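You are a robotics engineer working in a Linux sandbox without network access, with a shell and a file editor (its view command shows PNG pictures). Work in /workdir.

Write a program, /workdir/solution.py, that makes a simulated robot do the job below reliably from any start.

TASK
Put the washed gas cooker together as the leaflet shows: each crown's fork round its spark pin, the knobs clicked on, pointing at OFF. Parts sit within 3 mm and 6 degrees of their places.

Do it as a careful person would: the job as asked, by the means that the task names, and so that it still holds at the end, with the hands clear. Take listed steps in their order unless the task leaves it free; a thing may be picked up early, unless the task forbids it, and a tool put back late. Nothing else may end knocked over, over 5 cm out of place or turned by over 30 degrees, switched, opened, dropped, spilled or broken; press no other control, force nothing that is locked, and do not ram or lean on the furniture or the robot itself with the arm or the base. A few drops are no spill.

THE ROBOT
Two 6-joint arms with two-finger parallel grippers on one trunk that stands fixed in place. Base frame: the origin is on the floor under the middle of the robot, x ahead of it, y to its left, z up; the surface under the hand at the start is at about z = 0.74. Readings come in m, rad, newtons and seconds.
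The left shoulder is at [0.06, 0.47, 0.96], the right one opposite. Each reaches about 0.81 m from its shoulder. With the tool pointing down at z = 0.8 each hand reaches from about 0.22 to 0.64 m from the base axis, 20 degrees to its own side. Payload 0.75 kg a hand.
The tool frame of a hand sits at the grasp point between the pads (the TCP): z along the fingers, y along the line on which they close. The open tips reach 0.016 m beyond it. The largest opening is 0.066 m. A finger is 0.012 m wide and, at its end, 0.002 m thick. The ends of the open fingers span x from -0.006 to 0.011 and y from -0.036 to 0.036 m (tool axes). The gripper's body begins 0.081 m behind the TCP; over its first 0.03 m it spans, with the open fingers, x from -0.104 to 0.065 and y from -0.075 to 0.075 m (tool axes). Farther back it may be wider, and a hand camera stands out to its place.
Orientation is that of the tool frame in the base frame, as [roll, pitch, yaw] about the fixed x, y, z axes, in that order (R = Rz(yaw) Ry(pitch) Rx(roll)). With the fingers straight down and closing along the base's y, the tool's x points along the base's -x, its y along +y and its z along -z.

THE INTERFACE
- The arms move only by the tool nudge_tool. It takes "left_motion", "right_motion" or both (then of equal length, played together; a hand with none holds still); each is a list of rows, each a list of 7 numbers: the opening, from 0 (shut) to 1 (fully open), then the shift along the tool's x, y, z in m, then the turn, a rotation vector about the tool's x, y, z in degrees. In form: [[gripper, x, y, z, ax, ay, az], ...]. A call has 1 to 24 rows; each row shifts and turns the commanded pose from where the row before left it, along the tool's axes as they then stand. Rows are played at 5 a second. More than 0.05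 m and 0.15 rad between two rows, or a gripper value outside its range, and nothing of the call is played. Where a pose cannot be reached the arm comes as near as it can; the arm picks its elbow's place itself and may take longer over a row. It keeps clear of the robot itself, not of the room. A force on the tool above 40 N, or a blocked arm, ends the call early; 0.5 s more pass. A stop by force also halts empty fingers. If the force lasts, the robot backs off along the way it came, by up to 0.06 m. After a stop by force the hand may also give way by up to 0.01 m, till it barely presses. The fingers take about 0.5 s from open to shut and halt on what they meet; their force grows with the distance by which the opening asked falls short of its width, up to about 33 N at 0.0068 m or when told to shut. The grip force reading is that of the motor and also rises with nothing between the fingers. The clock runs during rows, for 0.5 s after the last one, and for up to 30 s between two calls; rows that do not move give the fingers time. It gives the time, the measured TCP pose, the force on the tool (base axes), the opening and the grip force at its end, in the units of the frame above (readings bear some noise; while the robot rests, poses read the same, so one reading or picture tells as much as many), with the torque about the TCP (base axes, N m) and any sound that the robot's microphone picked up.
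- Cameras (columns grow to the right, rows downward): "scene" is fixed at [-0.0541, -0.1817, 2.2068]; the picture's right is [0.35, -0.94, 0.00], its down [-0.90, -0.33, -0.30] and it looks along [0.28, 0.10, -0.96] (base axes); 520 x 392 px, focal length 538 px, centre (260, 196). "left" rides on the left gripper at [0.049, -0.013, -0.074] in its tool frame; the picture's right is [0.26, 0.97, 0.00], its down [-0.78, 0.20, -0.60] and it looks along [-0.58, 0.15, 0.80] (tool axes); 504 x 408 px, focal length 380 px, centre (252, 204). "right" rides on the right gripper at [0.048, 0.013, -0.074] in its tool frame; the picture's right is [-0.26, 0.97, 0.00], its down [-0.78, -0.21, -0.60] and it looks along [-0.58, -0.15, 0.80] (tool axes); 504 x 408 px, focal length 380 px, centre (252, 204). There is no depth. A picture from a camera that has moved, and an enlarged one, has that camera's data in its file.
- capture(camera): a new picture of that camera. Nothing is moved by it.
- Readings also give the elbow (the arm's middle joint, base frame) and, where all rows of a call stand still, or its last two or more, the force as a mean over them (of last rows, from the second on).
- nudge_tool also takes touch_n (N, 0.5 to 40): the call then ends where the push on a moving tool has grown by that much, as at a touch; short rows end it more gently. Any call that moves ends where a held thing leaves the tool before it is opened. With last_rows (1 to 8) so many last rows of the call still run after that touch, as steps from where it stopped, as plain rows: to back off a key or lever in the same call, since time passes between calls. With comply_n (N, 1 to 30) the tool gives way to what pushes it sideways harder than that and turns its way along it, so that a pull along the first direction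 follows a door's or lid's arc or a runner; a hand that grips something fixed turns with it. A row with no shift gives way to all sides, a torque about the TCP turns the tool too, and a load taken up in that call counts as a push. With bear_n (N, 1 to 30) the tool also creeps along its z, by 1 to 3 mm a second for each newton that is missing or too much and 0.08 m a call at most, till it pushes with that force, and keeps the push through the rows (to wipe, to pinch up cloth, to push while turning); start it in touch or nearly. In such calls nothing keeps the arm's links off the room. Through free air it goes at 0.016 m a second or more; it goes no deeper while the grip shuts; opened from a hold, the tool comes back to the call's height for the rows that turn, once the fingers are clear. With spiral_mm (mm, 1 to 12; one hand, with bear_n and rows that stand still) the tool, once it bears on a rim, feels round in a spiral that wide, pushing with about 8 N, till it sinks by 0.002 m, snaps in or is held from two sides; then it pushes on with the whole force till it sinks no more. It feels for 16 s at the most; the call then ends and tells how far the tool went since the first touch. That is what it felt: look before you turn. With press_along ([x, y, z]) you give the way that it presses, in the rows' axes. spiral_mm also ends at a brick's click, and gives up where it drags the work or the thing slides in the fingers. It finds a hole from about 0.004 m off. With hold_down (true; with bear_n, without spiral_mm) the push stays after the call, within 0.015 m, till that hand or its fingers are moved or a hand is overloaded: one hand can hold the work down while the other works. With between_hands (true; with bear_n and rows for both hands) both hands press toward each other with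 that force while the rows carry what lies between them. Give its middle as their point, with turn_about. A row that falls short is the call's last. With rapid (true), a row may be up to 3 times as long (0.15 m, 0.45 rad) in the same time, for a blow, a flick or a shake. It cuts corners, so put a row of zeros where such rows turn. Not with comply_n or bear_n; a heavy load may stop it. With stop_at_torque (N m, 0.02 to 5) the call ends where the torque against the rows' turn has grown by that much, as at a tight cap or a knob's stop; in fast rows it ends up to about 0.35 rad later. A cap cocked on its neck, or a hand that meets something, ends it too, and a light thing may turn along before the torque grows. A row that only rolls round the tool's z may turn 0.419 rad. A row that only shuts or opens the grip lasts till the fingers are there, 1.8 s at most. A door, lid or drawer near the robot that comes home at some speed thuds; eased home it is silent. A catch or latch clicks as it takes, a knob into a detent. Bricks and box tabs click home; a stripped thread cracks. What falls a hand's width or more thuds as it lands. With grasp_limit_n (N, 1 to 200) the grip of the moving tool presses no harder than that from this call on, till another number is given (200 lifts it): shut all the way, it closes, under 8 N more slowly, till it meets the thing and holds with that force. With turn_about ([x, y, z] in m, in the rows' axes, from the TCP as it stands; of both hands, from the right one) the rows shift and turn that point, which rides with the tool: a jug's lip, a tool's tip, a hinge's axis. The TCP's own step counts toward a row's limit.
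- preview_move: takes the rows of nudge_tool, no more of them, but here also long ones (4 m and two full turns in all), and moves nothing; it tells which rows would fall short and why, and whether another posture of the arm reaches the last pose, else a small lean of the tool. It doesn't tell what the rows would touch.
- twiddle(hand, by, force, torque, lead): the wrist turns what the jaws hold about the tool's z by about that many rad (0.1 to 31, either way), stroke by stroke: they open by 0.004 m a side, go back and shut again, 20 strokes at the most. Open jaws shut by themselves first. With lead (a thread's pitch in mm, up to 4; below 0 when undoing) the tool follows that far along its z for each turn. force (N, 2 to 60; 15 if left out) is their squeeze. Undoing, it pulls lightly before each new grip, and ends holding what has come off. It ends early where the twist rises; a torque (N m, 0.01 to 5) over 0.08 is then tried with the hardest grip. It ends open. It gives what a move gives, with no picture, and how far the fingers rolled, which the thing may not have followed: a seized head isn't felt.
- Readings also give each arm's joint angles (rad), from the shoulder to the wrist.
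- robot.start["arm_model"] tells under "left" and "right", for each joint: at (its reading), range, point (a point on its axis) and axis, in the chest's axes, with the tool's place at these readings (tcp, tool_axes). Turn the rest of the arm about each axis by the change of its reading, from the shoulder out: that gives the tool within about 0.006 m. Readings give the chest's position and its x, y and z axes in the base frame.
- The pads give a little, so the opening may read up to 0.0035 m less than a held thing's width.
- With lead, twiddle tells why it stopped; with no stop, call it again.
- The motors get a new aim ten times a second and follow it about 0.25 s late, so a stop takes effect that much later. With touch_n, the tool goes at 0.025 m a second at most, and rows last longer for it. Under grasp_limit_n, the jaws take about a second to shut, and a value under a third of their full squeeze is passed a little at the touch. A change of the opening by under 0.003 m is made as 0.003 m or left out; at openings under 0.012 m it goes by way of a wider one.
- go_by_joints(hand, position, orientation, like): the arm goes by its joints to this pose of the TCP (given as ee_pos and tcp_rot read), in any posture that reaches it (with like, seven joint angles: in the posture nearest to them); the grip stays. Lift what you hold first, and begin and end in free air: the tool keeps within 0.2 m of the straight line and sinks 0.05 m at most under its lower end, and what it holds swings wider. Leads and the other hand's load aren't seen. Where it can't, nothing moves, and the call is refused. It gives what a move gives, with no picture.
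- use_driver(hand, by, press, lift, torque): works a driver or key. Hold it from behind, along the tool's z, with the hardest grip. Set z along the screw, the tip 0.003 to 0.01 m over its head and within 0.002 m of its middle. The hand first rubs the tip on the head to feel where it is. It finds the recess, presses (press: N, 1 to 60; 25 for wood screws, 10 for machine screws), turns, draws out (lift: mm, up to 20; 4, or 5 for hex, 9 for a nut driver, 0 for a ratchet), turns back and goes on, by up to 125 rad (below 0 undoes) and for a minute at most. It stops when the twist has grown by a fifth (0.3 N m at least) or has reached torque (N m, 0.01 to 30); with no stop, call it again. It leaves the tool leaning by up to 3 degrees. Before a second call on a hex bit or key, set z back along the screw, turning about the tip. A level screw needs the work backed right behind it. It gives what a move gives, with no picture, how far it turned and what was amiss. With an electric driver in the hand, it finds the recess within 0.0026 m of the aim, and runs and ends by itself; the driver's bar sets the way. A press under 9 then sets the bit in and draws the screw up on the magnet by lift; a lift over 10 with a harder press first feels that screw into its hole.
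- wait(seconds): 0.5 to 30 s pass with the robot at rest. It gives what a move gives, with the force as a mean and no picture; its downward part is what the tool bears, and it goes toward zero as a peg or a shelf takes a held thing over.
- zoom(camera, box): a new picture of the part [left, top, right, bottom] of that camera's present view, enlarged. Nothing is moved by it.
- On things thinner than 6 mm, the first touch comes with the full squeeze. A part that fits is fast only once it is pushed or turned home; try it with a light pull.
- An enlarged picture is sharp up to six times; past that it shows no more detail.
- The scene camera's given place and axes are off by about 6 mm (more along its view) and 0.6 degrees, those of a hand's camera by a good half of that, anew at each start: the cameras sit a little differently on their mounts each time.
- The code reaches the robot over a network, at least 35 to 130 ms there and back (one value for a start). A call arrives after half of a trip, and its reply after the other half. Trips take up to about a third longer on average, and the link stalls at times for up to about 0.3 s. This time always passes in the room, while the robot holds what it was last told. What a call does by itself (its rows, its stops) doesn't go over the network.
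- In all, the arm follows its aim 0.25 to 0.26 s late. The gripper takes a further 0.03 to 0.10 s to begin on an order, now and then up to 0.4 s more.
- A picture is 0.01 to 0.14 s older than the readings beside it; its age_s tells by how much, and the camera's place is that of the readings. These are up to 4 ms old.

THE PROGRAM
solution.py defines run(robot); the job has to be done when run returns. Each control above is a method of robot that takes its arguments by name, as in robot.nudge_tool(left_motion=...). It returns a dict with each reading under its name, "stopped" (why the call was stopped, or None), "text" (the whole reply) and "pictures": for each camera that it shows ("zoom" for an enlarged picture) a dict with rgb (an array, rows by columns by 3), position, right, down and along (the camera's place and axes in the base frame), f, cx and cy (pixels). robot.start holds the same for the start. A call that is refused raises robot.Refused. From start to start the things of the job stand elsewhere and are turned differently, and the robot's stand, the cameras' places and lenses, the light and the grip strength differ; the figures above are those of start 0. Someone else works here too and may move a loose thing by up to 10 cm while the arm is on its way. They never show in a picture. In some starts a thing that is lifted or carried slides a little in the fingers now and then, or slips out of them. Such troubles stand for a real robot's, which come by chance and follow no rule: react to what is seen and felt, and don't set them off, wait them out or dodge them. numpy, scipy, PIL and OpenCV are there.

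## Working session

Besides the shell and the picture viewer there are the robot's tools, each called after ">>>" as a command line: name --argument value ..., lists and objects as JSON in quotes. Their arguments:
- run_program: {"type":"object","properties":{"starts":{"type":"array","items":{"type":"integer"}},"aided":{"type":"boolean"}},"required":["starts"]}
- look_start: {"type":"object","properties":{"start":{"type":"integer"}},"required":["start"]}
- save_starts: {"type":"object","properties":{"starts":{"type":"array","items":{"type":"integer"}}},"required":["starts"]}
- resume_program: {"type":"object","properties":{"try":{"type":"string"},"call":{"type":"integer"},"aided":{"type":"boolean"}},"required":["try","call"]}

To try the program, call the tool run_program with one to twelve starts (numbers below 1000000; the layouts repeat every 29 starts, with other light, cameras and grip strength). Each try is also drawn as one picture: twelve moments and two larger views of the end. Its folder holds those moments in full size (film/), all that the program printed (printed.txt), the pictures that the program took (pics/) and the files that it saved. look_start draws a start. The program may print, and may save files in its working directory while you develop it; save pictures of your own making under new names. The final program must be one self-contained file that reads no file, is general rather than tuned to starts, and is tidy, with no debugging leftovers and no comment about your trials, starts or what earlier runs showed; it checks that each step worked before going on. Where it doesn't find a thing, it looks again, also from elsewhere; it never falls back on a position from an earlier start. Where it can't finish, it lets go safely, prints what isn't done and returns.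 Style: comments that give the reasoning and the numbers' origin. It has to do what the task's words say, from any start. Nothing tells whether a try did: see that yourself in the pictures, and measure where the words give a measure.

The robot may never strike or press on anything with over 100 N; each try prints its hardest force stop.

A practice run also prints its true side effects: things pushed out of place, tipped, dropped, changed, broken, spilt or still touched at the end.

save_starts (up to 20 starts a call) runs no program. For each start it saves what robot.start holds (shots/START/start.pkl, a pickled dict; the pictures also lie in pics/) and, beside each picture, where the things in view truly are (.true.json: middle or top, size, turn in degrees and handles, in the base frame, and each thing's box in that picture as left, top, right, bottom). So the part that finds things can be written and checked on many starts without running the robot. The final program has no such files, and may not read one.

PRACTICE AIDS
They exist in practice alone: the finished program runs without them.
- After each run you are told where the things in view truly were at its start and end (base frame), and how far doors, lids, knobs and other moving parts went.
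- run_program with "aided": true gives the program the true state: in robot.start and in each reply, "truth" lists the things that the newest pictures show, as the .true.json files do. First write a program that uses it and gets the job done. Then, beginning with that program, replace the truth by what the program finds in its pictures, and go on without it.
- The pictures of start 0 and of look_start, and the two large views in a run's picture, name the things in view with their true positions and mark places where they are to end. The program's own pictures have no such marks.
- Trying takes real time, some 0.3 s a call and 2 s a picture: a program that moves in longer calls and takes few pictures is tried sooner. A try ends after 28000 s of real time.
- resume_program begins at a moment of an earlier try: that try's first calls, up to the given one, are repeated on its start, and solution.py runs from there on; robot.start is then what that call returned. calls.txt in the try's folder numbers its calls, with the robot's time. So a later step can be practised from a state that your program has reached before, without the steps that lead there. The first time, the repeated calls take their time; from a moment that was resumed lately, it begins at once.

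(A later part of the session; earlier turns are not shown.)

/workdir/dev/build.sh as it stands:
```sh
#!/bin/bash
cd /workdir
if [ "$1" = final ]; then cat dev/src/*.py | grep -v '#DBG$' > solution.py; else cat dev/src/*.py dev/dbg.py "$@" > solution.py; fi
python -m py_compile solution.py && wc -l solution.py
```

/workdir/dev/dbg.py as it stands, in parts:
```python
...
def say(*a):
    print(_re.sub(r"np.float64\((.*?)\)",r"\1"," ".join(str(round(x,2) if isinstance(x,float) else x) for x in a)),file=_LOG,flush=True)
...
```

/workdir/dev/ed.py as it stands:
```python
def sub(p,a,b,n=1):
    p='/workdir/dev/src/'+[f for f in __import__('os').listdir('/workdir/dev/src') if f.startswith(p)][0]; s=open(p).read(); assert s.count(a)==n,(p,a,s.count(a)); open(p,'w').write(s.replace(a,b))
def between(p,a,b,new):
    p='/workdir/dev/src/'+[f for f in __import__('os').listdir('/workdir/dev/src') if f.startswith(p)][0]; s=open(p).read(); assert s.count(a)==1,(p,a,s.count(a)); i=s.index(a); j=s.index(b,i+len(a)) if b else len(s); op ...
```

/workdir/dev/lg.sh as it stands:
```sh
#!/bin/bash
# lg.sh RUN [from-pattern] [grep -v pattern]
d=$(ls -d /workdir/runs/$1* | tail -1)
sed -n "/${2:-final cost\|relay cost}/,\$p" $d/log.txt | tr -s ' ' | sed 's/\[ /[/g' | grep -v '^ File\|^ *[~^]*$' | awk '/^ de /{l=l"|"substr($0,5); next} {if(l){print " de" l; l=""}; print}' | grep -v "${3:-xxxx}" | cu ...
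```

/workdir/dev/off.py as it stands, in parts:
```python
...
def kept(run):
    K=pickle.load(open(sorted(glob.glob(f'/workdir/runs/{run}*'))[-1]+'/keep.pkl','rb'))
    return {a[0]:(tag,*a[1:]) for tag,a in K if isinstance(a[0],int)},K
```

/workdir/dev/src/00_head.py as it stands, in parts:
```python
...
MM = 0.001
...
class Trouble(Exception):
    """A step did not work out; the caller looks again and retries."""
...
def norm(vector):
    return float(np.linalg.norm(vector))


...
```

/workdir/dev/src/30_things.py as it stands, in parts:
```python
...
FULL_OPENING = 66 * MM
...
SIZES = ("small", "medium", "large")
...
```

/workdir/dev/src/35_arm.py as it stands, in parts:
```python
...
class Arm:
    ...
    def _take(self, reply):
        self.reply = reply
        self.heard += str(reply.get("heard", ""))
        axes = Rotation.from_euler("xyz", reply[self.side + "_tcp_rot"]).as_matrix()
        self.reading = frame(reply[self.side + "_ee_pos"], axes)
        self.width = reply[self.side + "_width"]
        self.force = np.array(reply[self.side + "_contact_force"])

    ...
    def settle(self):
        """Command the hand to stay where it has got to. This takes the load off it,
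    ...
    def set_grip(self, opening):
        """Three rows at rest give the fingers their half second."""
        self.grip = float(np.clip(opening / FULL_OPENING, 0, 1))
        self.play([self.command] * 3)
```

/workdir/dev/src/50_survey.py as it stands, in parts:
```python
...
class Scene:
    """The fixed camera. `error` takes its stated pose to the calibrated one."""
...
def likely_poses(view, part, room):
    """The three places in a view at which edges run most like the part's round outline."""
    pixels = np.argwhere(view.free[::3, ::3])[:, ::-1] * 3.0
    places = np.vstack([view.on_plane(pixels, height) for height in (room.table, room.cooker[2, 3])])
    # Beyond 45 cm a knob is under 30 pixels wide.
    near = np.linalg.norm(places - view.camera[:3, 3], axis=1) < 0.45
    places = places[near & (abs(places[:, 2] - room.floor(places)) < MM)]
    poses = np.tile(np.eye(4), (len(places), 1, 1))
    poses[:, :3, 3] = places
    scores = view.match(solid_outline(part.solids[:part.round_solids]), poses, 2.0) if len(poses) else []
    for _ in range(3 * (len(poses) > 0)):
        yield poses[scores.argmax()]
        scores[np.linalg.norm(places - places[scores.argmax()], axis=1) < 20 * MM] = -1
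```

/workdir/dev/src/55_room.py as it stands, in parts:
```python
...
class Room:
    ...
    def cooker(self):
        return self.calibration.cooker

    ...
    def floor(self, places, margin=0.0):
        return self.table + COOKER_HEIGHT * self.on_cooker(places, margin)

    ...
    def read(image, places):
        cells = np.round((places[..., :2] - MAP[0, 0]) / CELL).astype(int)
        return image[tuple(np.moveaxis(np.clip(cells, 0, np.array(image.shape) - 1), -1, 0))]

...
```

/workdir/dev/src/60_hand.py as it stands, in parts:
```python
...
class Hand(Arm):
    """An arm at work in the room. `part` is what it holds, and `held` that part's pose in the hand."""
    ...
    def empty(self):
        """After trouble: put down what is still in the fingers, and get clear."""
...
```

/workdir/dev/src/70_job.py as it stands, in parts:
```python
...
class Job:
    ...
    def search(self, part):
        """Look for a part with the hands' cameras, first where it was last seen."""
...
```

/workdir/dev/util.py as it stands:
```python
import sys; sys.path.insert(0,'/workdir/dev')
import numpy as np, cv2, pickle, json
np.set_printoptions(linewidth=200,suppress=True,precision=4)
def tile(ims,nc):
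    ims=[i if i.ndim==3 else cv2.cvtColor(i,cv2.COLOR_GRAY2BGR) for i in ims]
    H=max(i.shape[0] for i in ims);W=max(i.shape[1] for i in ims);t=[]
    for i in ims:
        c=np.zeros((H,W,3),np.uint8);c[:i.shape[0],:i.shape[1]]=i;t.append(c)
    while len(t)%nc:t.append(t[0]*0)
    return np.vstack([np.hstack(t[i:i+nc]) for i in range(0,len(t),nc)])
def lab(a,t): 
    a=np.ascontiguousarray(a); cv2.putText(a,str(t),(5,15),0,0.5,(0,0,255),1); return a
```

```bash
cd /workdir/dev; ./lg.sh 040_start89 "small crown" "de \[\|blob" 200 | head -60; ls ../runs/040_start89/pics | wc -l;  ls ../runs/040_start89/pics | sed -n '30,80p' | grep png | tr '\n' ' '; cat ov.py
```

```text
 [5/c43] seen small crown share 0.52 hits 217 [-0.8 -4.3 0.2 0. -0.1 73.9]
 [6/c44] seen knob share 0.60 hits 110 [0.5 -1.1 0.2 0. 0. 28.7]
 [7/c45] seen medium crown share 0.50 hits 206 [-3.1 -4. 0.3 0. -0.1 34.4]
 [8/c46] seen large crown share 0.43 hits 184 [-3.6 -2. 0.2 0. -0. -37.8]
 [9/c47] seen knob share 0.63 hits 119 [1.5 0.4 0.1 -0. -0. 169.1]
 [10/c49] seen pot support share 0.40 hits 181 [1.6 2.9 0.6 0.1 -0.3 66.5]
 [11/c54] seen knob share 0.81 hits 137 [0.4 1.1 0. -0.1 -0.1 152.1]
 [12/c55] seen pot support share 0.45 hits 137 [-0.1 -0.2 0.8 -0.2 -0.1 49.6]
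small crown left final cost 1.2 lean 15 grip 0 t=40 
 [13/c77] find small crown share 0.59 hits 254 [-7.1 6.5 0.4 -0.1 0.2 0. ]
 anew left True cost 1.0 lean 15 0.21
 de|[-0.4 0.2 19.4] f3 e|[4.5 -1.5 15.6] f3 |[6.4 -2.5 15.5] f3 e|[5.4 -2.3 12.9] f3 e|[0.6 -0.6 5.8] f2 |[-0.1 -0.7 3.9] f4 |[-3.3 0.7 -3.1] f3 e
 at grasp [2.6 -2.4 2.5 0.4 0.9 -0.5] tip [-3.3 0.7 -3.1] [-15.9 6.7 3. ]
 width 40.3 42.0
 [14/c88] held small crown share 0.54 hits 195 [1.4 1. 0.3 -0.9 -0.9 1.7]
 STOP 89 stopped in row 9 (left hand): the held thing left the tool; the commanded pose is now the measured one 131.5
TROUBLE small crown the left arm stopped: stopped in row 9 (left hand): the held thing left the tool; the commanded pose is now the measured one
 opened [0. 0.1 -0.3]
 [15/c130] seen small crown share 0.62 hits 75 [-3.8 3. -4.2 -9.2 14.6 -88.9]
small crown right relay cost 11.8 lean 38 grip 2 t=98 
 [16/c135] find small crown share 0.27 hits 117 [10.2 18.4 5.5 15.3 2.5 -40.8]
TROUBLE small crown it is not where it was
 opened [1. 0.6 4.1]
 [17/c143] seen small crown share 0.39 hits 138 [10.2 0.1 -6.9 0.4 -3.7 21.5]
TROUBLE small crown no grasp reaches it
 opened [0.3 0. -0.1]
medium crown left relay cost 2.7 lean 10 grip 0 t=168 
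 [18/c183] find medium crown share 0.28 hits 120 [8.3 -27.5 -3.5 0.1 -1. 123.3]
TROUBLE medium crown it is not where it was
 opened [0.1 -0.1 0.2]
 [19/c224] seen medium crown share 0.39 hits 161 [3.4 0.2 -3.9 0.4 0.5 92.4]
TROUBLE medium crown no grasp reaches it
 opened [-0. 0.1 0.2]
 [20/c235] seen small crown share 0.48 hits 155 [14.3 -13.8 -10.8 -2.4 -0.3 -14.6]
 [21/c237] seen medium crown share 0.43 hits 121 [3.6 -1. -2.2 -1. -1.1 -49. ]
TROUBLE medium crown no grasp reaches it
 opened [-1.3 0.1 -2.5]
large crown right relay cost 4.5 lean 28 grip 0 t=206 
 [22/c280] find large crown share 0.62 hits 250 [-7.8 -3. -0.5 0.1 0.1 4.1]
 anew right False cost 4.2 lean 25 4.72
 de|[-0.1 -0.5 20.6] f2 e|[3.5 2.1 15.7] f4 |[3.4 2.1 13.3] f4 |[2.4 1.5 9. ] f3 |[1.9 1.2 5.3] f3 |[0.6 -0. 0.6] f3 
 at grasp [-1.1 -0.4 -0.3 -0.3 1. -0.2] tip [0.6 -0. 0.6] [-16.4 -9.5 2.8]
 width 56.9 58.0
 [23/c290] held large crown share 0.52 hits 179 [0. -0.1 0.4 0.1 0. 0. ]
 de|[0.3 0.3 20.5] f4 e|[-0.4 -1. 11.9] f2 e|[0.8 2. 7.2] f2 |[-1. 3.7 5.3] f2 |[-1.4 2.8 2.4] f3 |[-1.2 2.7 1.1] f5 |[-1.1 2.7 1.1] f6 |[-0.9 3.2 1. ] f11 
 opened [0. 0.3 -0. ]
 [24/c304] find large crown share 0.60 hits 242 [-0.1 1. -1.4 0.7 -0.8 -1. ]
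large crown left final cost 0.0 lean 0 grip 0 t=293 
 [25/c308] find large crown share 0.48 hits 173 [0.9 4.3 1. 0.2 -0.6 0.7]
 de|[3.1 -2.2 20.8] f6 we|[0.8 -0.8 14.7] f3 e|[-0.3 -0.5 8.8] f1 e|[0.5 -1.8 5.2] f1 |[-0. -1.1 2.8] f3 |[-0.5 -0.8 0.2] f3 
 at grasp [-0.4 -1.1 -0.2 -0.7 1.2 -0.1] tip [-0.5 -0.8 0.2] [-3.5 5.9 2.8]
 width 56.9 58.0
 [26/c318] held large crown share 0.43 hits 139 [-0.4 0.4 0.9 -0.5 0.3 -1.1]
 [27/c320] held large crown share 0.46 hits 149 [0. 0. -0. 0.1 0. -0.3]
 [28/c320] cooker share 0.72 hits 84 [0.5 -0.1 0.7 -0.1 -0. -0. ]
 de|[-0.8 1.6 12.8] f4 e|[-0.2 1.1 5.6] f2 e|[1.8 -0.6 5.5] f0 
 [29/c325] held large crown share 0.46 hits 149 [0. -0. -0. -0.1 -0. -0. ]
 [30/c325] cooker share 0.76 hits 68 [0.3 -0.4 -0.4 -0. 0. 0. ]
 hover [1.6 -1.1 13.6 0.4 0.5 0.2]
 de|[1.6 -1.1 4.6] f0 |[2.5 -1.7 2.2] f-0 e|[2.7 -1.7 1.8] f2 e
672
035_right.png 039_right.png 042_right.png 044_right.png 047_zoom.png 048_scene.png 049_zoom.png 050_zoom.png 051_zoom.png 052_zoom.png 053_zoom.png 054_zoom.png 055_zoom.png 056_zoom.png 057_zoom.png 058_zoom.png 059_zoom.png 060_zoom.png 061_zoom.png 063_zoom.png 064_zoom.png 065_zoom.png 066_zoom.png 067_zoom.png 068_zoom.png 069_zoom.png import sys,cv2,glob; sys.path.insert(0,'/workdir/dev')
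from util import *
d=sorted(glob.glob('/workdir/runs/'+sys.argv[1]+'*'))[-1]; ids=[]
for a in sys.argv[3:]:
    ids+=list(range(int(a.split('-')[0]),int(a.split('-')[-1])+1))
cv2.imwrite('/workdir/dev/a.png',tile([cv2.imread(f'{d}/o{i:03d}.jpg') for i in ids],int(sys.argv[2])))
```

```bash
cd /workdir/dev; python ov.py 040_start89 3 15-20
```

```text
(no output)
```

View /workdir/dev/a.png

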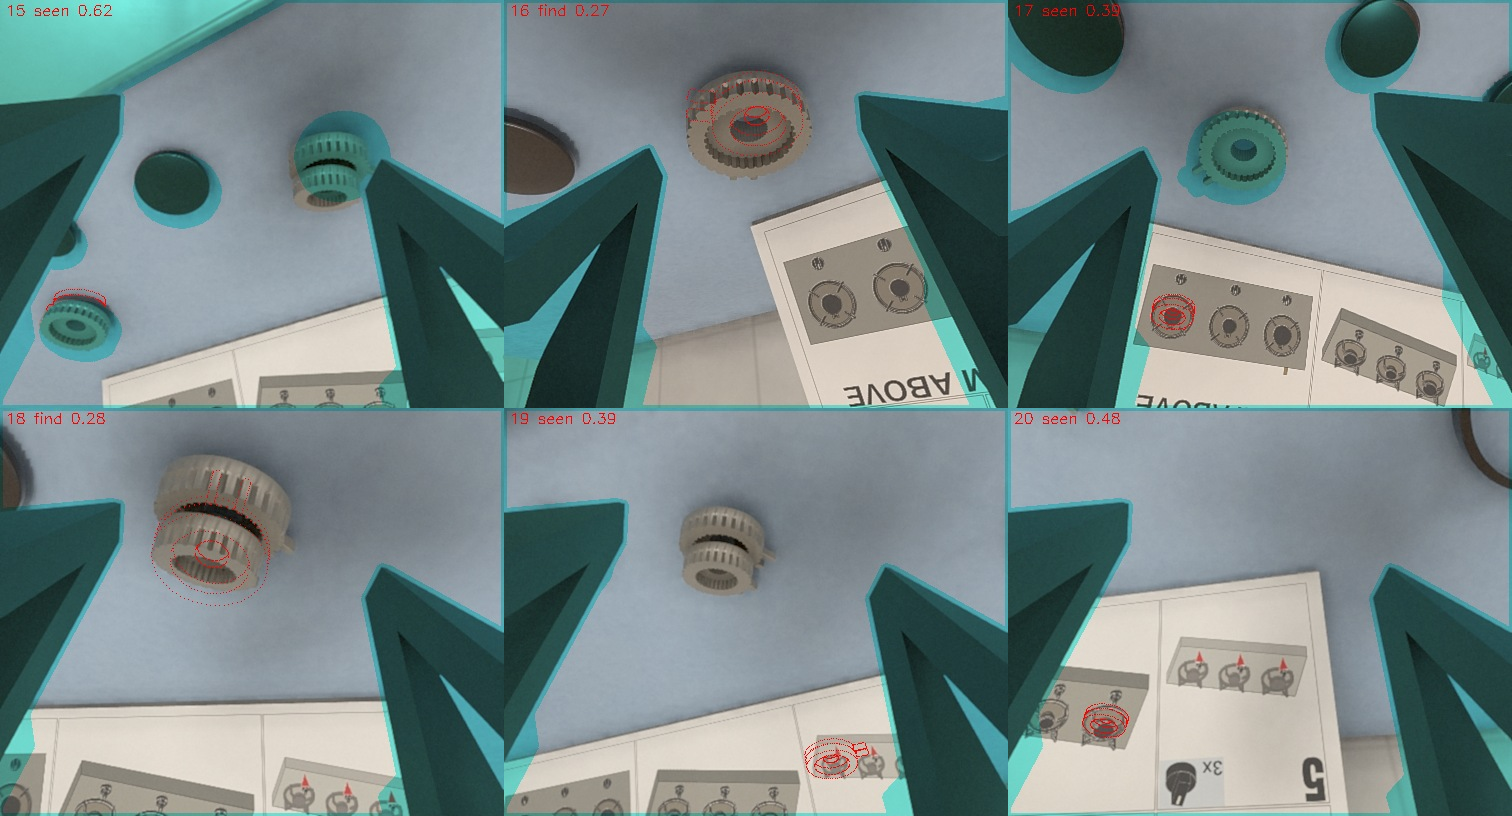

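```bash
cd /workdir/dev; cat > t65.py <<'EOF'
from off import *
import sys,re,collections
seen=set(); tot=0
for d in sorted(glob.glob('/workdir/runs/0[2-9]*_start*')):
    run=d.split('/')[-1]
    try: L=open(d+'/log.txt').read().split('\n')
    except: continue
    tot+=1
    if not any('left the tool' in l for l in L): continue
    try: N,K=kept(run)
    except Exception as e: continue
    for i,l in enumerate(L):
        if 'STOP' in l and 'left the tool' in l:
            row=re.search(r'row (\d+)',l)[1]
            prev=[re.search(r'\[(\d+)/c\d+\] (\w+) (.*) share',x) for x in L[:i]]; prev=[m for m in prev if m and m[2]!='cooker'][-1]
            nxt=[m for m in (re.search(r'\[(\d+)/c\d+\] (\w+) (.*) share',x) for x in L[i:]) if m]
            name=prev[3]; p0=N[int(prev[1])][2]
            s=''
            for m in nxt[:3]:
                tr=N[int(m[1])][5]
                if not tr or m[3]!=name: continue
                c=[x for x in tr if all(w in x['name'] for w in name.split())]
                if not c: continue
                x=min(c,key=lambda x:np.linalg.norm(np.array(x['centre'][:2])-N[int(m[1])][2][:2,3]))
                s=f"moved {np.linalg.norm(np.array(x['centre'][:2])-p0[:2,3])*1e3:.0f} z {x['centre'][2]} tilt {x['tilt']}"; break
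            print(run,name,'after',prev[2],'row',row,s)
print(tot)
EOF
python t65.py
```

```text
020_start0 medium crown after find row 4 moved 20 z 0.75 tilt 0
020_start0 large cap after held row 4 moved 282 z 0.804 tilt 0
020_start0 large cap after held row 8 moved 338 z 0.804 tilt 0
021_start7 knob after findT row 4 moved 1 z 0.817 tilt 34
028_start5 large crown after held row 8 moved 421 z 0.808 tilt 0
029_start14 pot support after find row 4 moved 4 z 0.763 tilt 0
029_start19 small crown after held row 10 moved 585 z 0.75 tilt 0
029_start19 medium crown after held row 1 moved 265 z 0.808 tilt 0
029_start7 medium cap after find row 5 moved 5 z 0.746 tilt 0
031_start17 medium crown after held row 15 moved 303 z 0.808 tilt 0
034_start13 pot support after find row 4 moved 9 z 0.763 tilt 0
034_start17 small cap after find row 4 moved 11 z 0.746 tilt 0
034_start17 pot support after find row 4 moved 7 z 0.763 tilt 0
034_start26 large cap after find row 4 moved 2 z 0.804 tilt 0
034_start26 pot support after find row 4 moved 3 z 0.763 tilt 0
036_start5 pot support after held row 5 moved 566 z 0.763 tilt 0
037_start59 medium crown after held row 1 moved 541 z 0.75 tilt 0
037_start66 pot support after find row 4 moved 8 z 0.763 tilt 0
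037_start68 pot support after held row 5 moved 577 z 0.763 tilt 0
037_start86 large crown after held row 9 moved 557 z 0.751 tilt 4
038_start59 medium crown after find row 4 moved 11 z 0.808 tilt 0
039_start63 large crown after find row 4 moved 13 z 0.75 tilt 0
039_start73 medium crown after find row 4 moved 6 z 0.75 tilt 0
039_start73 medium cap after find row 4 moved 4 z 0.804 tilt 0
039_start80 large cap after find row 4 moved 1 z 0.746 tilt 0
040_start89 small crown after held row 9 moved 586 z 0.759 tilt 29
040_start91 medium cap after held row 9 moved 522 z 0.746 tilt 0
040_start91 pot support after find row 4 moved 15 z 0.763 tilt 0
100
```

```bash
cd /workdir/dev; python - <<'EOF'
from ed import *
sub('50','''    places = places[near & (abs(places[:, 2] - room.floor(places)) < MM)]
''','''    # The leaflet's drawings would pass for parts.
    is_open = room.read(room.relief, places) < 40 * MM
    places = places[near & is_open & (abs(places[:, 2] - room.floor(places)) < MM)]
''')
EOF
cat > x_drop.py <<'EOF'
# ---- stress test: let go of each part once, somewhere on its way
TROUBLES_PER_PART = 4
_rng = None
_travel, _map = Hand.travel, Scene.map
class _Cut:
    def __init__(s, r, hand, share): s.r, s.hand, s.share = r, hand, share
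    def __getattr__(s, n): return getattr(s.r, n)
    def nudge_tool(s, **k):
        key = s.hand.side + '_motion'; rows = k[key]; cut = int(2 + s.share * (len(rows) - 5))
        rows = [[min(1., (s.hand.width + 12 * MM) / FULL_OPENING) if i >= cut else r[0], *r[1:]] for i, r in enumerate(rows)][:cut + 2]
        s.hand.robot = s.r; s.hand.grip = rows[-1][0]
        s.hand._take(s.r.nudge_tool(**{key: rows})); s.hand.settle(); s.hand.set_grip(0)
        say('DROP', s.hand.part.name, 'row', cut, 'at', (s.hand.pose @ s.hand.held)[:3, 3] / MM)
        raise Trouble('dropped')
def travel(self, goal):
    global _rng
    _rng = _rng or np.random.default_rng(int(abs(self.room.cooker[0, 3]) * 1e7) % 100000)
    if self.part and not getattr(self.part, 'dropped', 0) and norm((goal - self.pose)[:2, 3]) > 0.08:
        self.part.dropped = 1; self.robot = _Cut(self.robot, self, _rng.random())
    _travel(self, goal)
def smap(self, room):
    r = _map(self, room)
    Z = dict(crown=(.75, .808, .815), cap=(.746, .804, .826), support=(.763, .821), knob=(.753, .811, .813))
    odd = [(x['name'], x['centre'], x['tilt']) for x in _R[0].truth or [] for k in Z if k in x['name'] and (x['tilt'] > 3 or min(abs(x['centre'][2] - z) for z in Z[k]) > .0025)]
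    say('ODD', odd)
    return r
Hand.travel, Scene.map = travel, smap
_step = Job.step
def step(self, parts):
    if len(parts) > 3: return True
    ok = _step(self, [p for p in parts if not isinstance(p, Cap) or self.parts[SIZES.index(p.size)].seated])
    for p in parts:
        if not p.seated: say('FAILED', p.name)
    if not ok:
        for h in self.hands: h.empty()
    return True
Job.step = step
EOF
./build.sh dev/x_drop.py
```

```text
2065 solution.py
```

>>> run_program --starts '[1,2,3,4,6,8,9,10,11,12,15,16]' --aided true

```text
start 1: the program ran to its end; ended at 2685 s after 1609 calls; force stops 0; side effects: none; picture: runs/041_start1/film.png
truly, at the start (base frame, m): table-top gas cooker middle [0.37, -0.018, 0.781], turned -93.0 degrees; large flame crown middle [0.574, -0.151, 0.75], turned -59.0 degrees; large flame cap middle [0.714, -0.284, 0.746], turned -112.0 degrees; round pot support middle [0.35, 0.492, 0.763], turned 119.0 degrees; small flame crown middle [0.651, 0.249, 0.75], turned -37.0 degrees; small flame cap middle [0.634, -0.061, 0.746], turned -121.0 degrees; round pot support middle [0.559, 0.396, 0.763], turned -24.0 degrees; medium flame crown middle [0.549, 0.027, 0.75], turned -99.0 degrees; medium flame cap middle [0.65, 0.137, 0.746], turned 116.0 degrees; round pot support middle [0.4, -0.366, 0.763], turned 1.0 degrees; gas knob middle [0.551, -0.322, 0.753], turned 130.0 degrees; gas knob middle [0.59, -0.417, 0.753], turned -112.0 degrees; gas knob middle [0.583, -0.237, 0.753], turned -23.0 degrees
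truly, at the end (base frame, m): 
small crown: dropped
medium crown: the left arm stopped: stopped in row 4 (left hand): the held thing left the tool; the commanded pose is now the measured one
medium crown: dropped
large crown: dropped
large crown: it is not where it was
large crown: it is not where it was
large crown: it is not where it was
small cap: dropped
small cap: it is not where it was
small cap: dropped
medium cap: dropped
small cap: dropped
pot support: dropped
pot support: it was not found
pot support: it was not found
pot support: the right arm stopped: stopped in row 4 (right hand): the held thing left the tool; the commanded pose is now the measured one
pot support: it was not found
knob: dropped
knob: it is not where it was
knob: no grasp reaches it
knob: dropped
knob: no grasp reaches it
knob: no grasp reaches it
knob: dropped
knob: the fingers did not close on it
knob: it is not where it was
knob: no grasp reaches it
knob: no grasp reaches it
knob: no grasp reaches it
Not done: a large crown is not on its seat.
Not done: a small cap is not on its seat.
Not done: a large cap is not on its seat.
Not done: a pot support is not on its seat.
Not done: a knob is not on its seat.
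Not done: a knob is not on its seat.
Not done: a knob is not on its seat.

start 2: the program ran to its end; ended at 3707 s after 1939 calls; force stops 0; side effects: none; picture: runs/041_start2/film.png
truly, at the start (base frame, m): table-top gas cooker middle [0.356, 0.016, 0.781], turned -90.0 degrees; large flame crown middle [0.624, -0.119, 0.75], turned -124.0 degrees; large flame cap middle [0.578, -0.228, 0.746], turned -82.0 degrees; round pot support middle [0.342, 0.37, 0.763], turned -24.0 degrees; small flame crown middle [0.629, 0.24, 0.75], turned -15.0 degrees; small flame cap middle [0.529, -0.067, 0.746], turned 49.0 degrees; round pot support middle [0.616, 0.381, 0.763], turned -50.0 degrees; medium flame crown middle [0.556, 0.153, 0.75], turned -57.0 degrees; medium flame cap middle [0.532, 0.042, 0.746], turned -67.0 degrees; round pot support middle [0.328, -0.436, 0.763], turned -130.0 degrees; gas knob middle [0.385, -0.289, 0.753], turned 61.0 degrees; gas knob middle [0.525, -0.473, 0.753], turned -61.0 degrees; gas knob middle [0.589, -0.314, 0.753], turned 78.0 degrees
truly, at the end (base frame, m): table-top gas cooker middle [0.356, 0.016, 0.781], turned -90.0 degrees; large flame crown middle [0.372, 0.182, 0.815], turned -90.0 degrees; large flame cap middle [0.366, 0.182, 0.826], turned -91.0 degrees; round pot support middle [0.445, 0.268, 0.796], turned -22.0 degrees; small flame crown middle [0.564, 0.103, 0.75], turned -151.0 degrees; small flame cap middle [0.529, -0.067, 0.746], turned 49.0 degrees; round pot support middle [0.488, 0.266, 0.795], turned -95.0 degrees; medium flame crown middle [0.374, -0.148, 0.815], turned -89.0 degrees; medium flame cap middle [0.368, -0.149, 0.826], turned -90.0 degrees; round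 pot support middle [0.368, -0.149, 0.821], turned -90.0 degrees; gas knob middle [0.385, -0.157, 0.85], turned -27.0 degrees; gas knob middle [0.324, -0.144, 0.819], turned 86.0 degrees; gas knob middle [0.264, 0.016, 0.813], turned -89.0 degrees
small crown: dropped
small crown: it is not where it was
small crown: it is not where it was
medium crown: dropped
large crown: dropped
small crown: it is not where it was
medium cap: dropped
large cap: dropped
pot support: dropped
pot support: dropped
pot support: it was not found
pot support: it was not found
pot support: dropped
pot support: it was not found
pot support: it was not found
pot support: it was not found
pot support: it was not found
knob: dropped
knob: no grasp reaches it
knob: it is not where it was
knob: dropped
knob: no grasp reaches it
knob: it is not where it was
knob: dropped
knob: it is not where it was
knob: it is not where it was
knob: it is not where it was
Not done: a small crown is not on its seat.
Not done: a small cap is not on its seat.
Not done: a pot support is not on its seat.
Not done: a pot support is not on its seat.
Not done: a knob is not on its seat.
Not done: a knob is not on its seat.

start 3: the simulator could not run this start; take another

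start 4: the program did not end by itself; ended at 917 s after 759 calls; force stops 0; side effects: none; picture: runs/041_start4/film.png
truly, at the start (base frame, m): table-top gas cooker middle [0.375, -0.019, 0.781], turned -91.0 degrees; large flame crown middle [0.57, -0.242, 0.75], turned 0.0 degrees; large flame cap middle [0.508, -0.492, 0.746], turned -28.0 degrees; round pot support middle [0.37, 0.404, 0.763], turned 75.0 degrees; small flame crown middle [0.637, 0.09, 0.75], turned 24.0 degrees; small flame cap middle [0.543, 0.067, 0.746], turned -178.0 degrees; round pot support middle [0.551, 0.347, 0.763], turned -109.0 degrees; medium flame crown middle [0.619, -0.019, 0.75], turned 173.0 degrees; medium flame cap middle [0.639, -0.152, 0.746], turned 77.0 degrees; round pot support middle [0.3, -0.387, 0.763], turned -126.0 degrees; gas knob middle [0.473, -0.339, 0.753], turned -69.0 degrees; gas knob middle [0.463, -0.413, 0.753], turned -99.0 degrees; gas knob middle [0.738, -0.292, 0.753], turned 133.0 degrees
truly, at the end (base frame, m): table-top gas cooker middle [0.375, -0.019, 0.781], turned -91.0 degrees; large flame crown middle [0.629, -0.219, 0.75], turned 165.0 degrees; large flame cap middle [0.508, -0.492, 0.746], turned -28.0 degrees; round pot support middle [0.386, 0.374, 0.763], turned -3.0 degrees; small flame cap middle [0.387, -0.019, 0.832], turned -70.0 degrees; round pot support middle [0.551, 0.347, 0.763], turned -109.0 degrees; medium flame crown middle [0.392, -0.187, 0.823], turned 94.0 degrees; medium flame cap middle [0.639, -0.152, 0.746], turned 77.0 degrees; round pot support middle [0.38, -0.234, 0.833], turned -98.0 degrees; gas knob middle [0.473, -0.339, 0.753], turned -69.0 degrees; gas knob middle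 [0.463, -0.413, 0.753], turned -99.0 degrees; gas knob middle [0.738, -0.292, 0.753], turned 133.0 degrees; leaflet middle [0.801, -0.004, 0.873], turned -88.0 degrees
small crown: dropped
medium crown: dropped
medium crown: it is not seen in the fingers
medium crown: it is not where it was
large crown: dropped
large crown: it is not where it was
large crown: it is not where it was
medium crown: it is not where it was
large crown: it is not where it was
small cap: dropped
small cap: the hand came down on something
small cap: the hand came down on something
pot support: dropped
pot support: no grasp reaches it
pot support: no grasp reaches it
pot support: dropped

start 6: the program ran to its end; ended at 3169 s after 1673 calls; force stops 0; side effects: none; picture: runs/041_start6/film.png
truly, at the start (base frame, m): table-top gas cooker middle [0.326, 0.02, 0.781], turned -89.0 degrees; large flame crown middle [0.538, -0.152, 0.75], turned -142.0 degrees; large flame cap middle [0.651, -0.22, 0.746], turned -45.0 degrees; round pot support middle [0.252, 0.413, 0.763], turned -6.0 degrees; small flame crown middle [0.507, 0.172, 0.75], turned 11.0 degrees; small flame cap middle [0.495, -0.028, 0.746], turned -87.0 degrees; round pot support middle [0.511, 0.382, 0.763], turned -86.0 degrees; medium flame crown middle [0.558, 0.079, 0.75], turned -100.0 degrees; medium flame cap middle [0.575, -0.01, 0.746], turned 102.0 degrees; round pot support middle [0.24, -0.31, 0.763], turned 92.0 degrees; gas knob middle [0.347, -0.31, 0.753], turned -81.0 degrees; gas knob middle [0.534, -0.246, 0.753], turned -32.0 degrees
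truly, at the end (base frame, m): table-top gas cooker middle [0.326, 0.02, 0.781], turned -89.0 degrees; large flame crown middle [0.341, 0.186, 0.815], turned -89.0 degrees; large flame cap middle [0.335, 0.186, 0.826], turned 71.0 degrees; round pot support middle [0.337, 0.184, 0.821], turned 90.0 degrees; small flame crown middle [0.489, -0.09, 0.758], turned 117.0 degrees; small flame cap middle [0.495, -0.028, 0.746], turned -87.0 degrees; round pot support middle [0.461, 0.169, 0.796], turned -91.0 degrees; medium flame crown middle [0.346, -0.144, 0.815], turned -90.0 degrees; medium flame cap middle [0.34, -0.144, 0.826], turned -131.0 degrees; round pot support middle [0.343, -0.173, 0.841], turned -78.0 degrees; gas knob middle [0.344, -0.158, 0.844], turned -94.0 degrees; gas knob middle [0.361, -0.208, 0.814], turned -175.0 degrees; gas knob middle [0.234, 0.019, 0.813], turned -90.0 degrees
small crown: dropped
small crown: the fingers did not close on it
small crown: it is not where it was
medium crown: it is not where it was
medium crown: dropped
large crown: it is not seen in the fingers
large crown: the hand came down on something
small crown: no grasp reaches it
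medium cap: dropped
large cap: dropped
pot support: dropped
pot support: dropped
pot support: it was not found
pot support: it was not found
pot support: dropped
pot support: it was not found
pot support: it was not found
pot support: it was not found
pot support: it was not found
knob: the hand came down on something
knob: dropped
knob: it is not where it was
knob: dropped
knob: dropped
knob: it is not where it was
knob: it is not where it was
knob: it is not where it was
knob: it is not where it was
Not done: a small crown is not on its seat.
Not done: a small cap is not on its seat.
Not done: a pot support is not on its seat.
Not done: a pot support is not on its seat.
Not done: a knob is not on its seat.
Not done: a knob is not on its seat.

start 8: the simulator could not run this start; take another

start 9: the simulator could not run this start; take another

start 10: the program ran to its end; ended at 2904 s after 1713 calls; force stops 0; side effects: none; picture: runs/041_start10/film.png
truly, at the start (base frame, m): table-top gas cooker middle [0.381, -0.032, 0.781], turned -88.0 degrees; large flame crown middle [0.591, -0.16, 0.75], turned -63.0 degrees; large flame cap middle [0.638, -0.055, 0.746], turned -178.0 degrees; round pot support middle [0.442, 0.32, 0.763], turned -97.0 degrees; small flame crown middle [0.588, 0.182, 0.75], turned 111.0 degrees; small flame cap middle [0.627, -0.256, 0.746], turned -159.0 degrees; round pot support middle [0.636, 0.296, 0.763], turned -101.0 degrees; medium flame crown middle [0.597, 0.062, 0.75], turned 139.0 degrees; medium flame cap middle [0.562, -0.035, 0.746], turned -81.0 degrees; round pot support middle [0.308, -0.42, 0.763], turned 45.0 degrees; gas knob middle [0.453, -0.361, 0.753],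 turned 28.0 degrees; gas knob middle [0.447, -0.438, 0.753], turned 7.0 degrees; gas knob middle [0.558, -0.342, 0.753], turned 131.0 degrees
truly, at the end (base frame, m): 
small crown: dropped
medium crown: dropped
large crown: dropped
large crown: it is not where it was
large crown: it is not where it was
large crown: it is not where it was
small cap: dropped
small cap: the hand came down on something
small cap: the hand came down on something
medium cap: the fingers did not close on it
medium cap: no grasp reaches it
medium cap: no grasp reaches it
small cap: the hand came down on something
medium cap: the fingers did not close on it
pot support: dropped
pot support: it was not found
pot support: no grasp reaches it
pot support: dropped
pot support: dropped
pot support: it was not found
knob: dropped
knob: no grasp reaches it
knob: no grasp reaches it
knob: dropped
knob: dropped
knob: no grasp reaches it
knob: it is not where it was
knob: it is not where it was
knob: no grasp reaches it
Not done: a large crown is not on its seat.
Not done: a small cap is not on its seat.
Not done: a medium cap is not on its seat.
Not done: a large cap is not on its seat.
Not done: a pot support is not on its seat.
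Not done: a knob is not on its seat.
Not done: a knob is not on its seat.

start 11: the simulator could not run this start; take another

start 12: the simulator could not run this start; take another

start 15: the simulator could not run this start; take another

start 16: the simulator could not run this start; take another
```

```bash
cd /workdir/dev; ./build.sh final; python lint.py; free -g; df -h /workdir | tail -1; nproc; ls -d ../runs/041_*; for d in ../runs/041_*; do echo "== $d"; [ -f $d/log.txt ] && grep -a "^DROP\|^ODD\|^FAILED" $d/log.txt | uniq | cut -c1-260 | head -40; done 2>&1 | head -150
```

```text
1954 solution.py
unused def run
arg unused right_way_round view
[]
[]
               total        used        free      shared  buff/cache   available
Mem:               3           0           3           0           0           3
Swap:              0           0           0
/dev/vda        252G   20G   62G  25% /
2
../runs/041_start1
../runs/041_start10
../runs/041_start11
../runs/041_start12
../runs/041_start15
../runs/041_start16
../runs/041_start2
../runs/041_start3
../runs/041_start4
../runs/041_start6
../runs/041_start8
../runs/041_start9
== ../runs/041_start1
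ODD []
DROP small crown row 10 at [468.5  31.5 856.7]
ODD []
DROP medium crown row 4 at [441.8 -50.  858.1]
DROP large crown row 2 at [ 537.2 -133.3  819.3]
ODD []
FAILED large crown
DROP small cap row 2 at [613.8 -58.  768.3]
ODD []
DROP pot support row 17 at [653.2 210.1 811. ]
ODD []
DROP medium cap row 15 at [ 275.6 -124.1  849.1]
ODD []
DROP pot support row 13 at [ 606.5 -189.4  805.4]
FAILED small cap
FAILED large cap
DROP pot support row 11 at [413.9 162.3 883.1]
ODD []
FAILED pot support
DROP knob row 10 at [404.4 -44.2 894.7]
ODD []
DROP knob row 19 at [319.  -44.7 893.8]
ODD []
DROP knob row 14 at [ 286.2 -179.6  896.2]
ODD []
FAILED knob
== ../runs/041_start10
ODD []
DROP small crown row 9 at [354.2  20.8 850. ]
ODD []
DROP medium crown row 5 at [524.1 -19.8 845.5]
ODD []
DROP large crown row 2 at [ 559.5 -135.6  815.1]
ODD [('large flame crown', [0.564, -0.09, 0.762], 180)]
FAILED large crown
DROP small cap row 2 at [ 609.6 -230.8  783.9]
ODD [('large flame crown', [0.564, -0.09, 0.762], 180), ('small flame cap', [0.677, -0.253, 0.746], 180)]
ODD [('large flame crown', [0.565, -0.089, 0.762], 180), ('small flame cap', [0.677, -0.253, 0.746], 180)]
FAILED small cap
FAILED medium cap
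FAILED large cap
DROP pot support row 8 at [386.1 134.3 884.5]
ODD []
DROP pot support row 12 at [390.9 129.8 879.5]
ODD []
DROP pot support row 6 at [ 391.8 -272.4  871.5]
ODD []
FAILED pot support
DROP knob row 13 at [ 344.4 -231.5  898.2]
ODD []
DROP knob row 12 at [ 373.9 -253.4  897.3]
ODD []
DROP knob row 19 at [ 326.2 -206.   892.9]
ODD []
FAILED knob
== ../runs/041_start11
ODD []
DROP small crown row 9 at [381.2 -39.4 845.8]
ODD []
DROP medium crown row 6 at [565.6 -31.1 831.7]
ODD [('medium flame crown', [0.592, -0.038, 0.75], 180)]
DROP large crown row 2 at [ 613.1 -229.7  771.1]
ODD [('medium flame crown', [0.592, -0.038, 0.75], 180)]
FAILED medium crown
DROP small cap row 2 at [541.3 -94.9 815.7]
ODD [('medium flame crown', [0.592, -0.038, 0.75], 180)]
DROP large cap row 15 at [429.6  21.3 862.3]
ODD [('large flame cap', [0.529, -0.04, 0.746], 180), ('medium flame crown', [0.592, -0.038, 0.75], 180)]
FAILED medium cap
DROP pot support row 15 at [ 410.5 -267.1  874.3]
ODD [('large flame cap', [0.374, 0.06, 0.832], 180), ('medium flame crown', [0.592, -0.038, 0.75], 180), ('round pot support', [0.414, -0.307, 0.828], 9)]
DROP pot support row 13 at [412.9  56.5 899.5]
ODD [('large flame cap', [0.375, 0.058, 0.832], 180), ('round pot support', [0.411, 0.09, 0.84], 20), ('medium flame crown', [0.592, -0.038, 0.75], 180)]
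DROP pot support row 12 at [401.6  83.6 888.6]
ODD [('large flame cap', [0.375, 0.059, 0.832], 180), ('round pot support', [0.421, 0.1, 0.84], 21), ('round pot support', [0.528, 0.1, 0.791], 130), ('medium flame crown', [0.592, -0.038, 0.75], 180)]
== ../runs/041_start12
ODD []
DROP small crown row 7 at [356.9 -39.  873.8]
ODD [('small flame crown', [0.511, 0.012, 0.75], 180)]
DROP medium crown row 4 at [ 452.2 -101.3  844.6]
ODD [('small flame crown', [0.511, 0.012, 0.75], 180)]
DROP large crown row 2 at [ 575.6 -138.6  773.8]
ODD [('small flame crown', [0.511, 0.012, 0.75], 180)]
FAILED small crown
DROP medium cap row 2 at [574.3 123.7 782. ]
ODD [('small flame crown', [0.511, 0.012, 0.75], 180)]
DROP large cap row 13 at [361.6  81.2 870.3]
ODD []
FAILED small cap
FAILED large cap
DROP pot support row 11 at [ 329.7 -229.1  894.7]
ODD []
DROP pot support row 11 at [368.6  49.2 876.8]
ODD []
DROP pot support row 11 at [359.4 116.9 886.7]
ODD []
== ../runs/041_start15
ODD []
DROP small crown row 11 at [418.8 -37.9 864.4]
ODD [('small flame crown', [0.529, 0.016, 0.75], 180)]
ODD [('small flame crown', [0.27, -0.139, 0.808], 180)]
DROP medium crown row 6 at [565.4 -25.  819.9]
ODD [('small flame crown', [0.27, -0.139, 0.808], 180)]
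DROP large crown row 2 at [ 549.5 -153.4  821.5]
ODD [('large flame crown', [0.619, -0.253, 0.758], 166), ('small flame crown', [0.27, -0.138, 0.808], 180)]
FAILED small crown
FAILED large crown
DROP medium cap row 2 at [544.8 101.3 819.5]
ODD [('large flame crown', [0.619, -0.253, 0.758], 166), ('small flame crown', [0.27, -0.138, 0.808], 180)]
FAILED small cap
FAILED large cap
ODD [('large flame crown', [0.619, -0.253, 0.758], 166), ('small flame crown', [0.269, -0.149, 0.808], 180)]
DROP pot support row 17 at [402.7 166.9 870.3]
ODD [('large flame crown', [0.619, -0.253, 0.758], 166), ('round pot support', [0.371, 0.285, 0.792], 110), ('small flame crown', [0.269, -0.149, 0.808], 180)]
DROP pot support row 11 at [ 377.4 -211.9  881.2]
ODD [('large flame crown', [0.619, -0.253, 0.758], 166), ('round pot support', [0.371, 0.285, 0.792], 110), ('small flame crown', [0.269, -0.149, 0.808], 180), ('round pot support', [0.383, -0.257, 0.837], 20)]
== ../runs/041_start16
ODD []
DROP small crown row 8 at [428.5  80.1 868.7]
ODD [('small flame crown', [0.583, 0.151, 0.75], 180)]
DROP medium crown row 5 at [566.4  68.1 823.4]
ODD [('small flame crown', [0.582, 0.154, 0.75], 180), ('medium flame crown', [0.604, 0.1, 0.752], 5)]
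DROP large crown row 2 at [ 557.3 -124.7  818. ]
ODD []
ODD [('large flame crown', [0.288, -0.004, 0.808], 180), ('small flame crown', [0.582, 0.154, 0.75], 180)]
FAILED small crown
FAILED large crown
DROP medium cap row 2 at [566.6  79.3 811.9]
ODD [('large flame crown', [0.288, -0.004, 0.808], 180), ('small flame crown', [0.582, 0.154, 0.75], 180)]
FAILED small cap
FAILED large cap
DROP pot support row 8 at [400.4 221.3 884.2]
ODD [('large flame crown', [0.288, -0.004, 0.808], 180), ('round pot support', [0.404, 0.463, 0.763], 180), ('small flame crown', [0.582, 0.154, 0.75], 180)]
DROP pot support row 10 at [406.5 219.  888.3]
ODD [('large flame crown', [0.288, -0.004, 0.808], 180), ('round pot support', [0.404, 0.463, 0.763], 180), ('small flame crown', [0.582, 0.154, 0.75], 180), ('round pot support', [0.416, 0.23, 0.825], 4)]
DROP pot support row 6 at [ 390.1 -177.3  875.9]
ODD [('large flame crown', [0.288, -0.004, 0.808], 180), ('round pot support', [0.404, 0.463, 0.763], 180), ('small flame crown', [0.582, 0.154, 0.75], 180), ('round pot support', [0.374, -0.231, 0.795], 39)]
== ../runs/041_start2
ODD []
DROP small crown row 9 at [448.1  56.5 852.9]
ODD [('small flame crown', [0.563, 0.099, 0.75], 180)]
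DROP medium crown row 5 at [476.7  69.9 856.2]
ODD [('small flame crown', [0.563, 0.103, 0.75], 180), ('medium flame crown', [0.525, 0.111, 0.752], 5)]
DROP large crown row 2 at [589.8 -88.2 782.9]
ODD [('small flame crown', [0.564, 0.103, 0.75], 180)]
FAILED small crown
DROP medium cap row 2 at [522.5  44.5 813.9]
ODD [('small flame crown', [0.564, 0.103, 0.75], 180)]
DROP large cap row 14 at [266.3  59.1 872.5]
```

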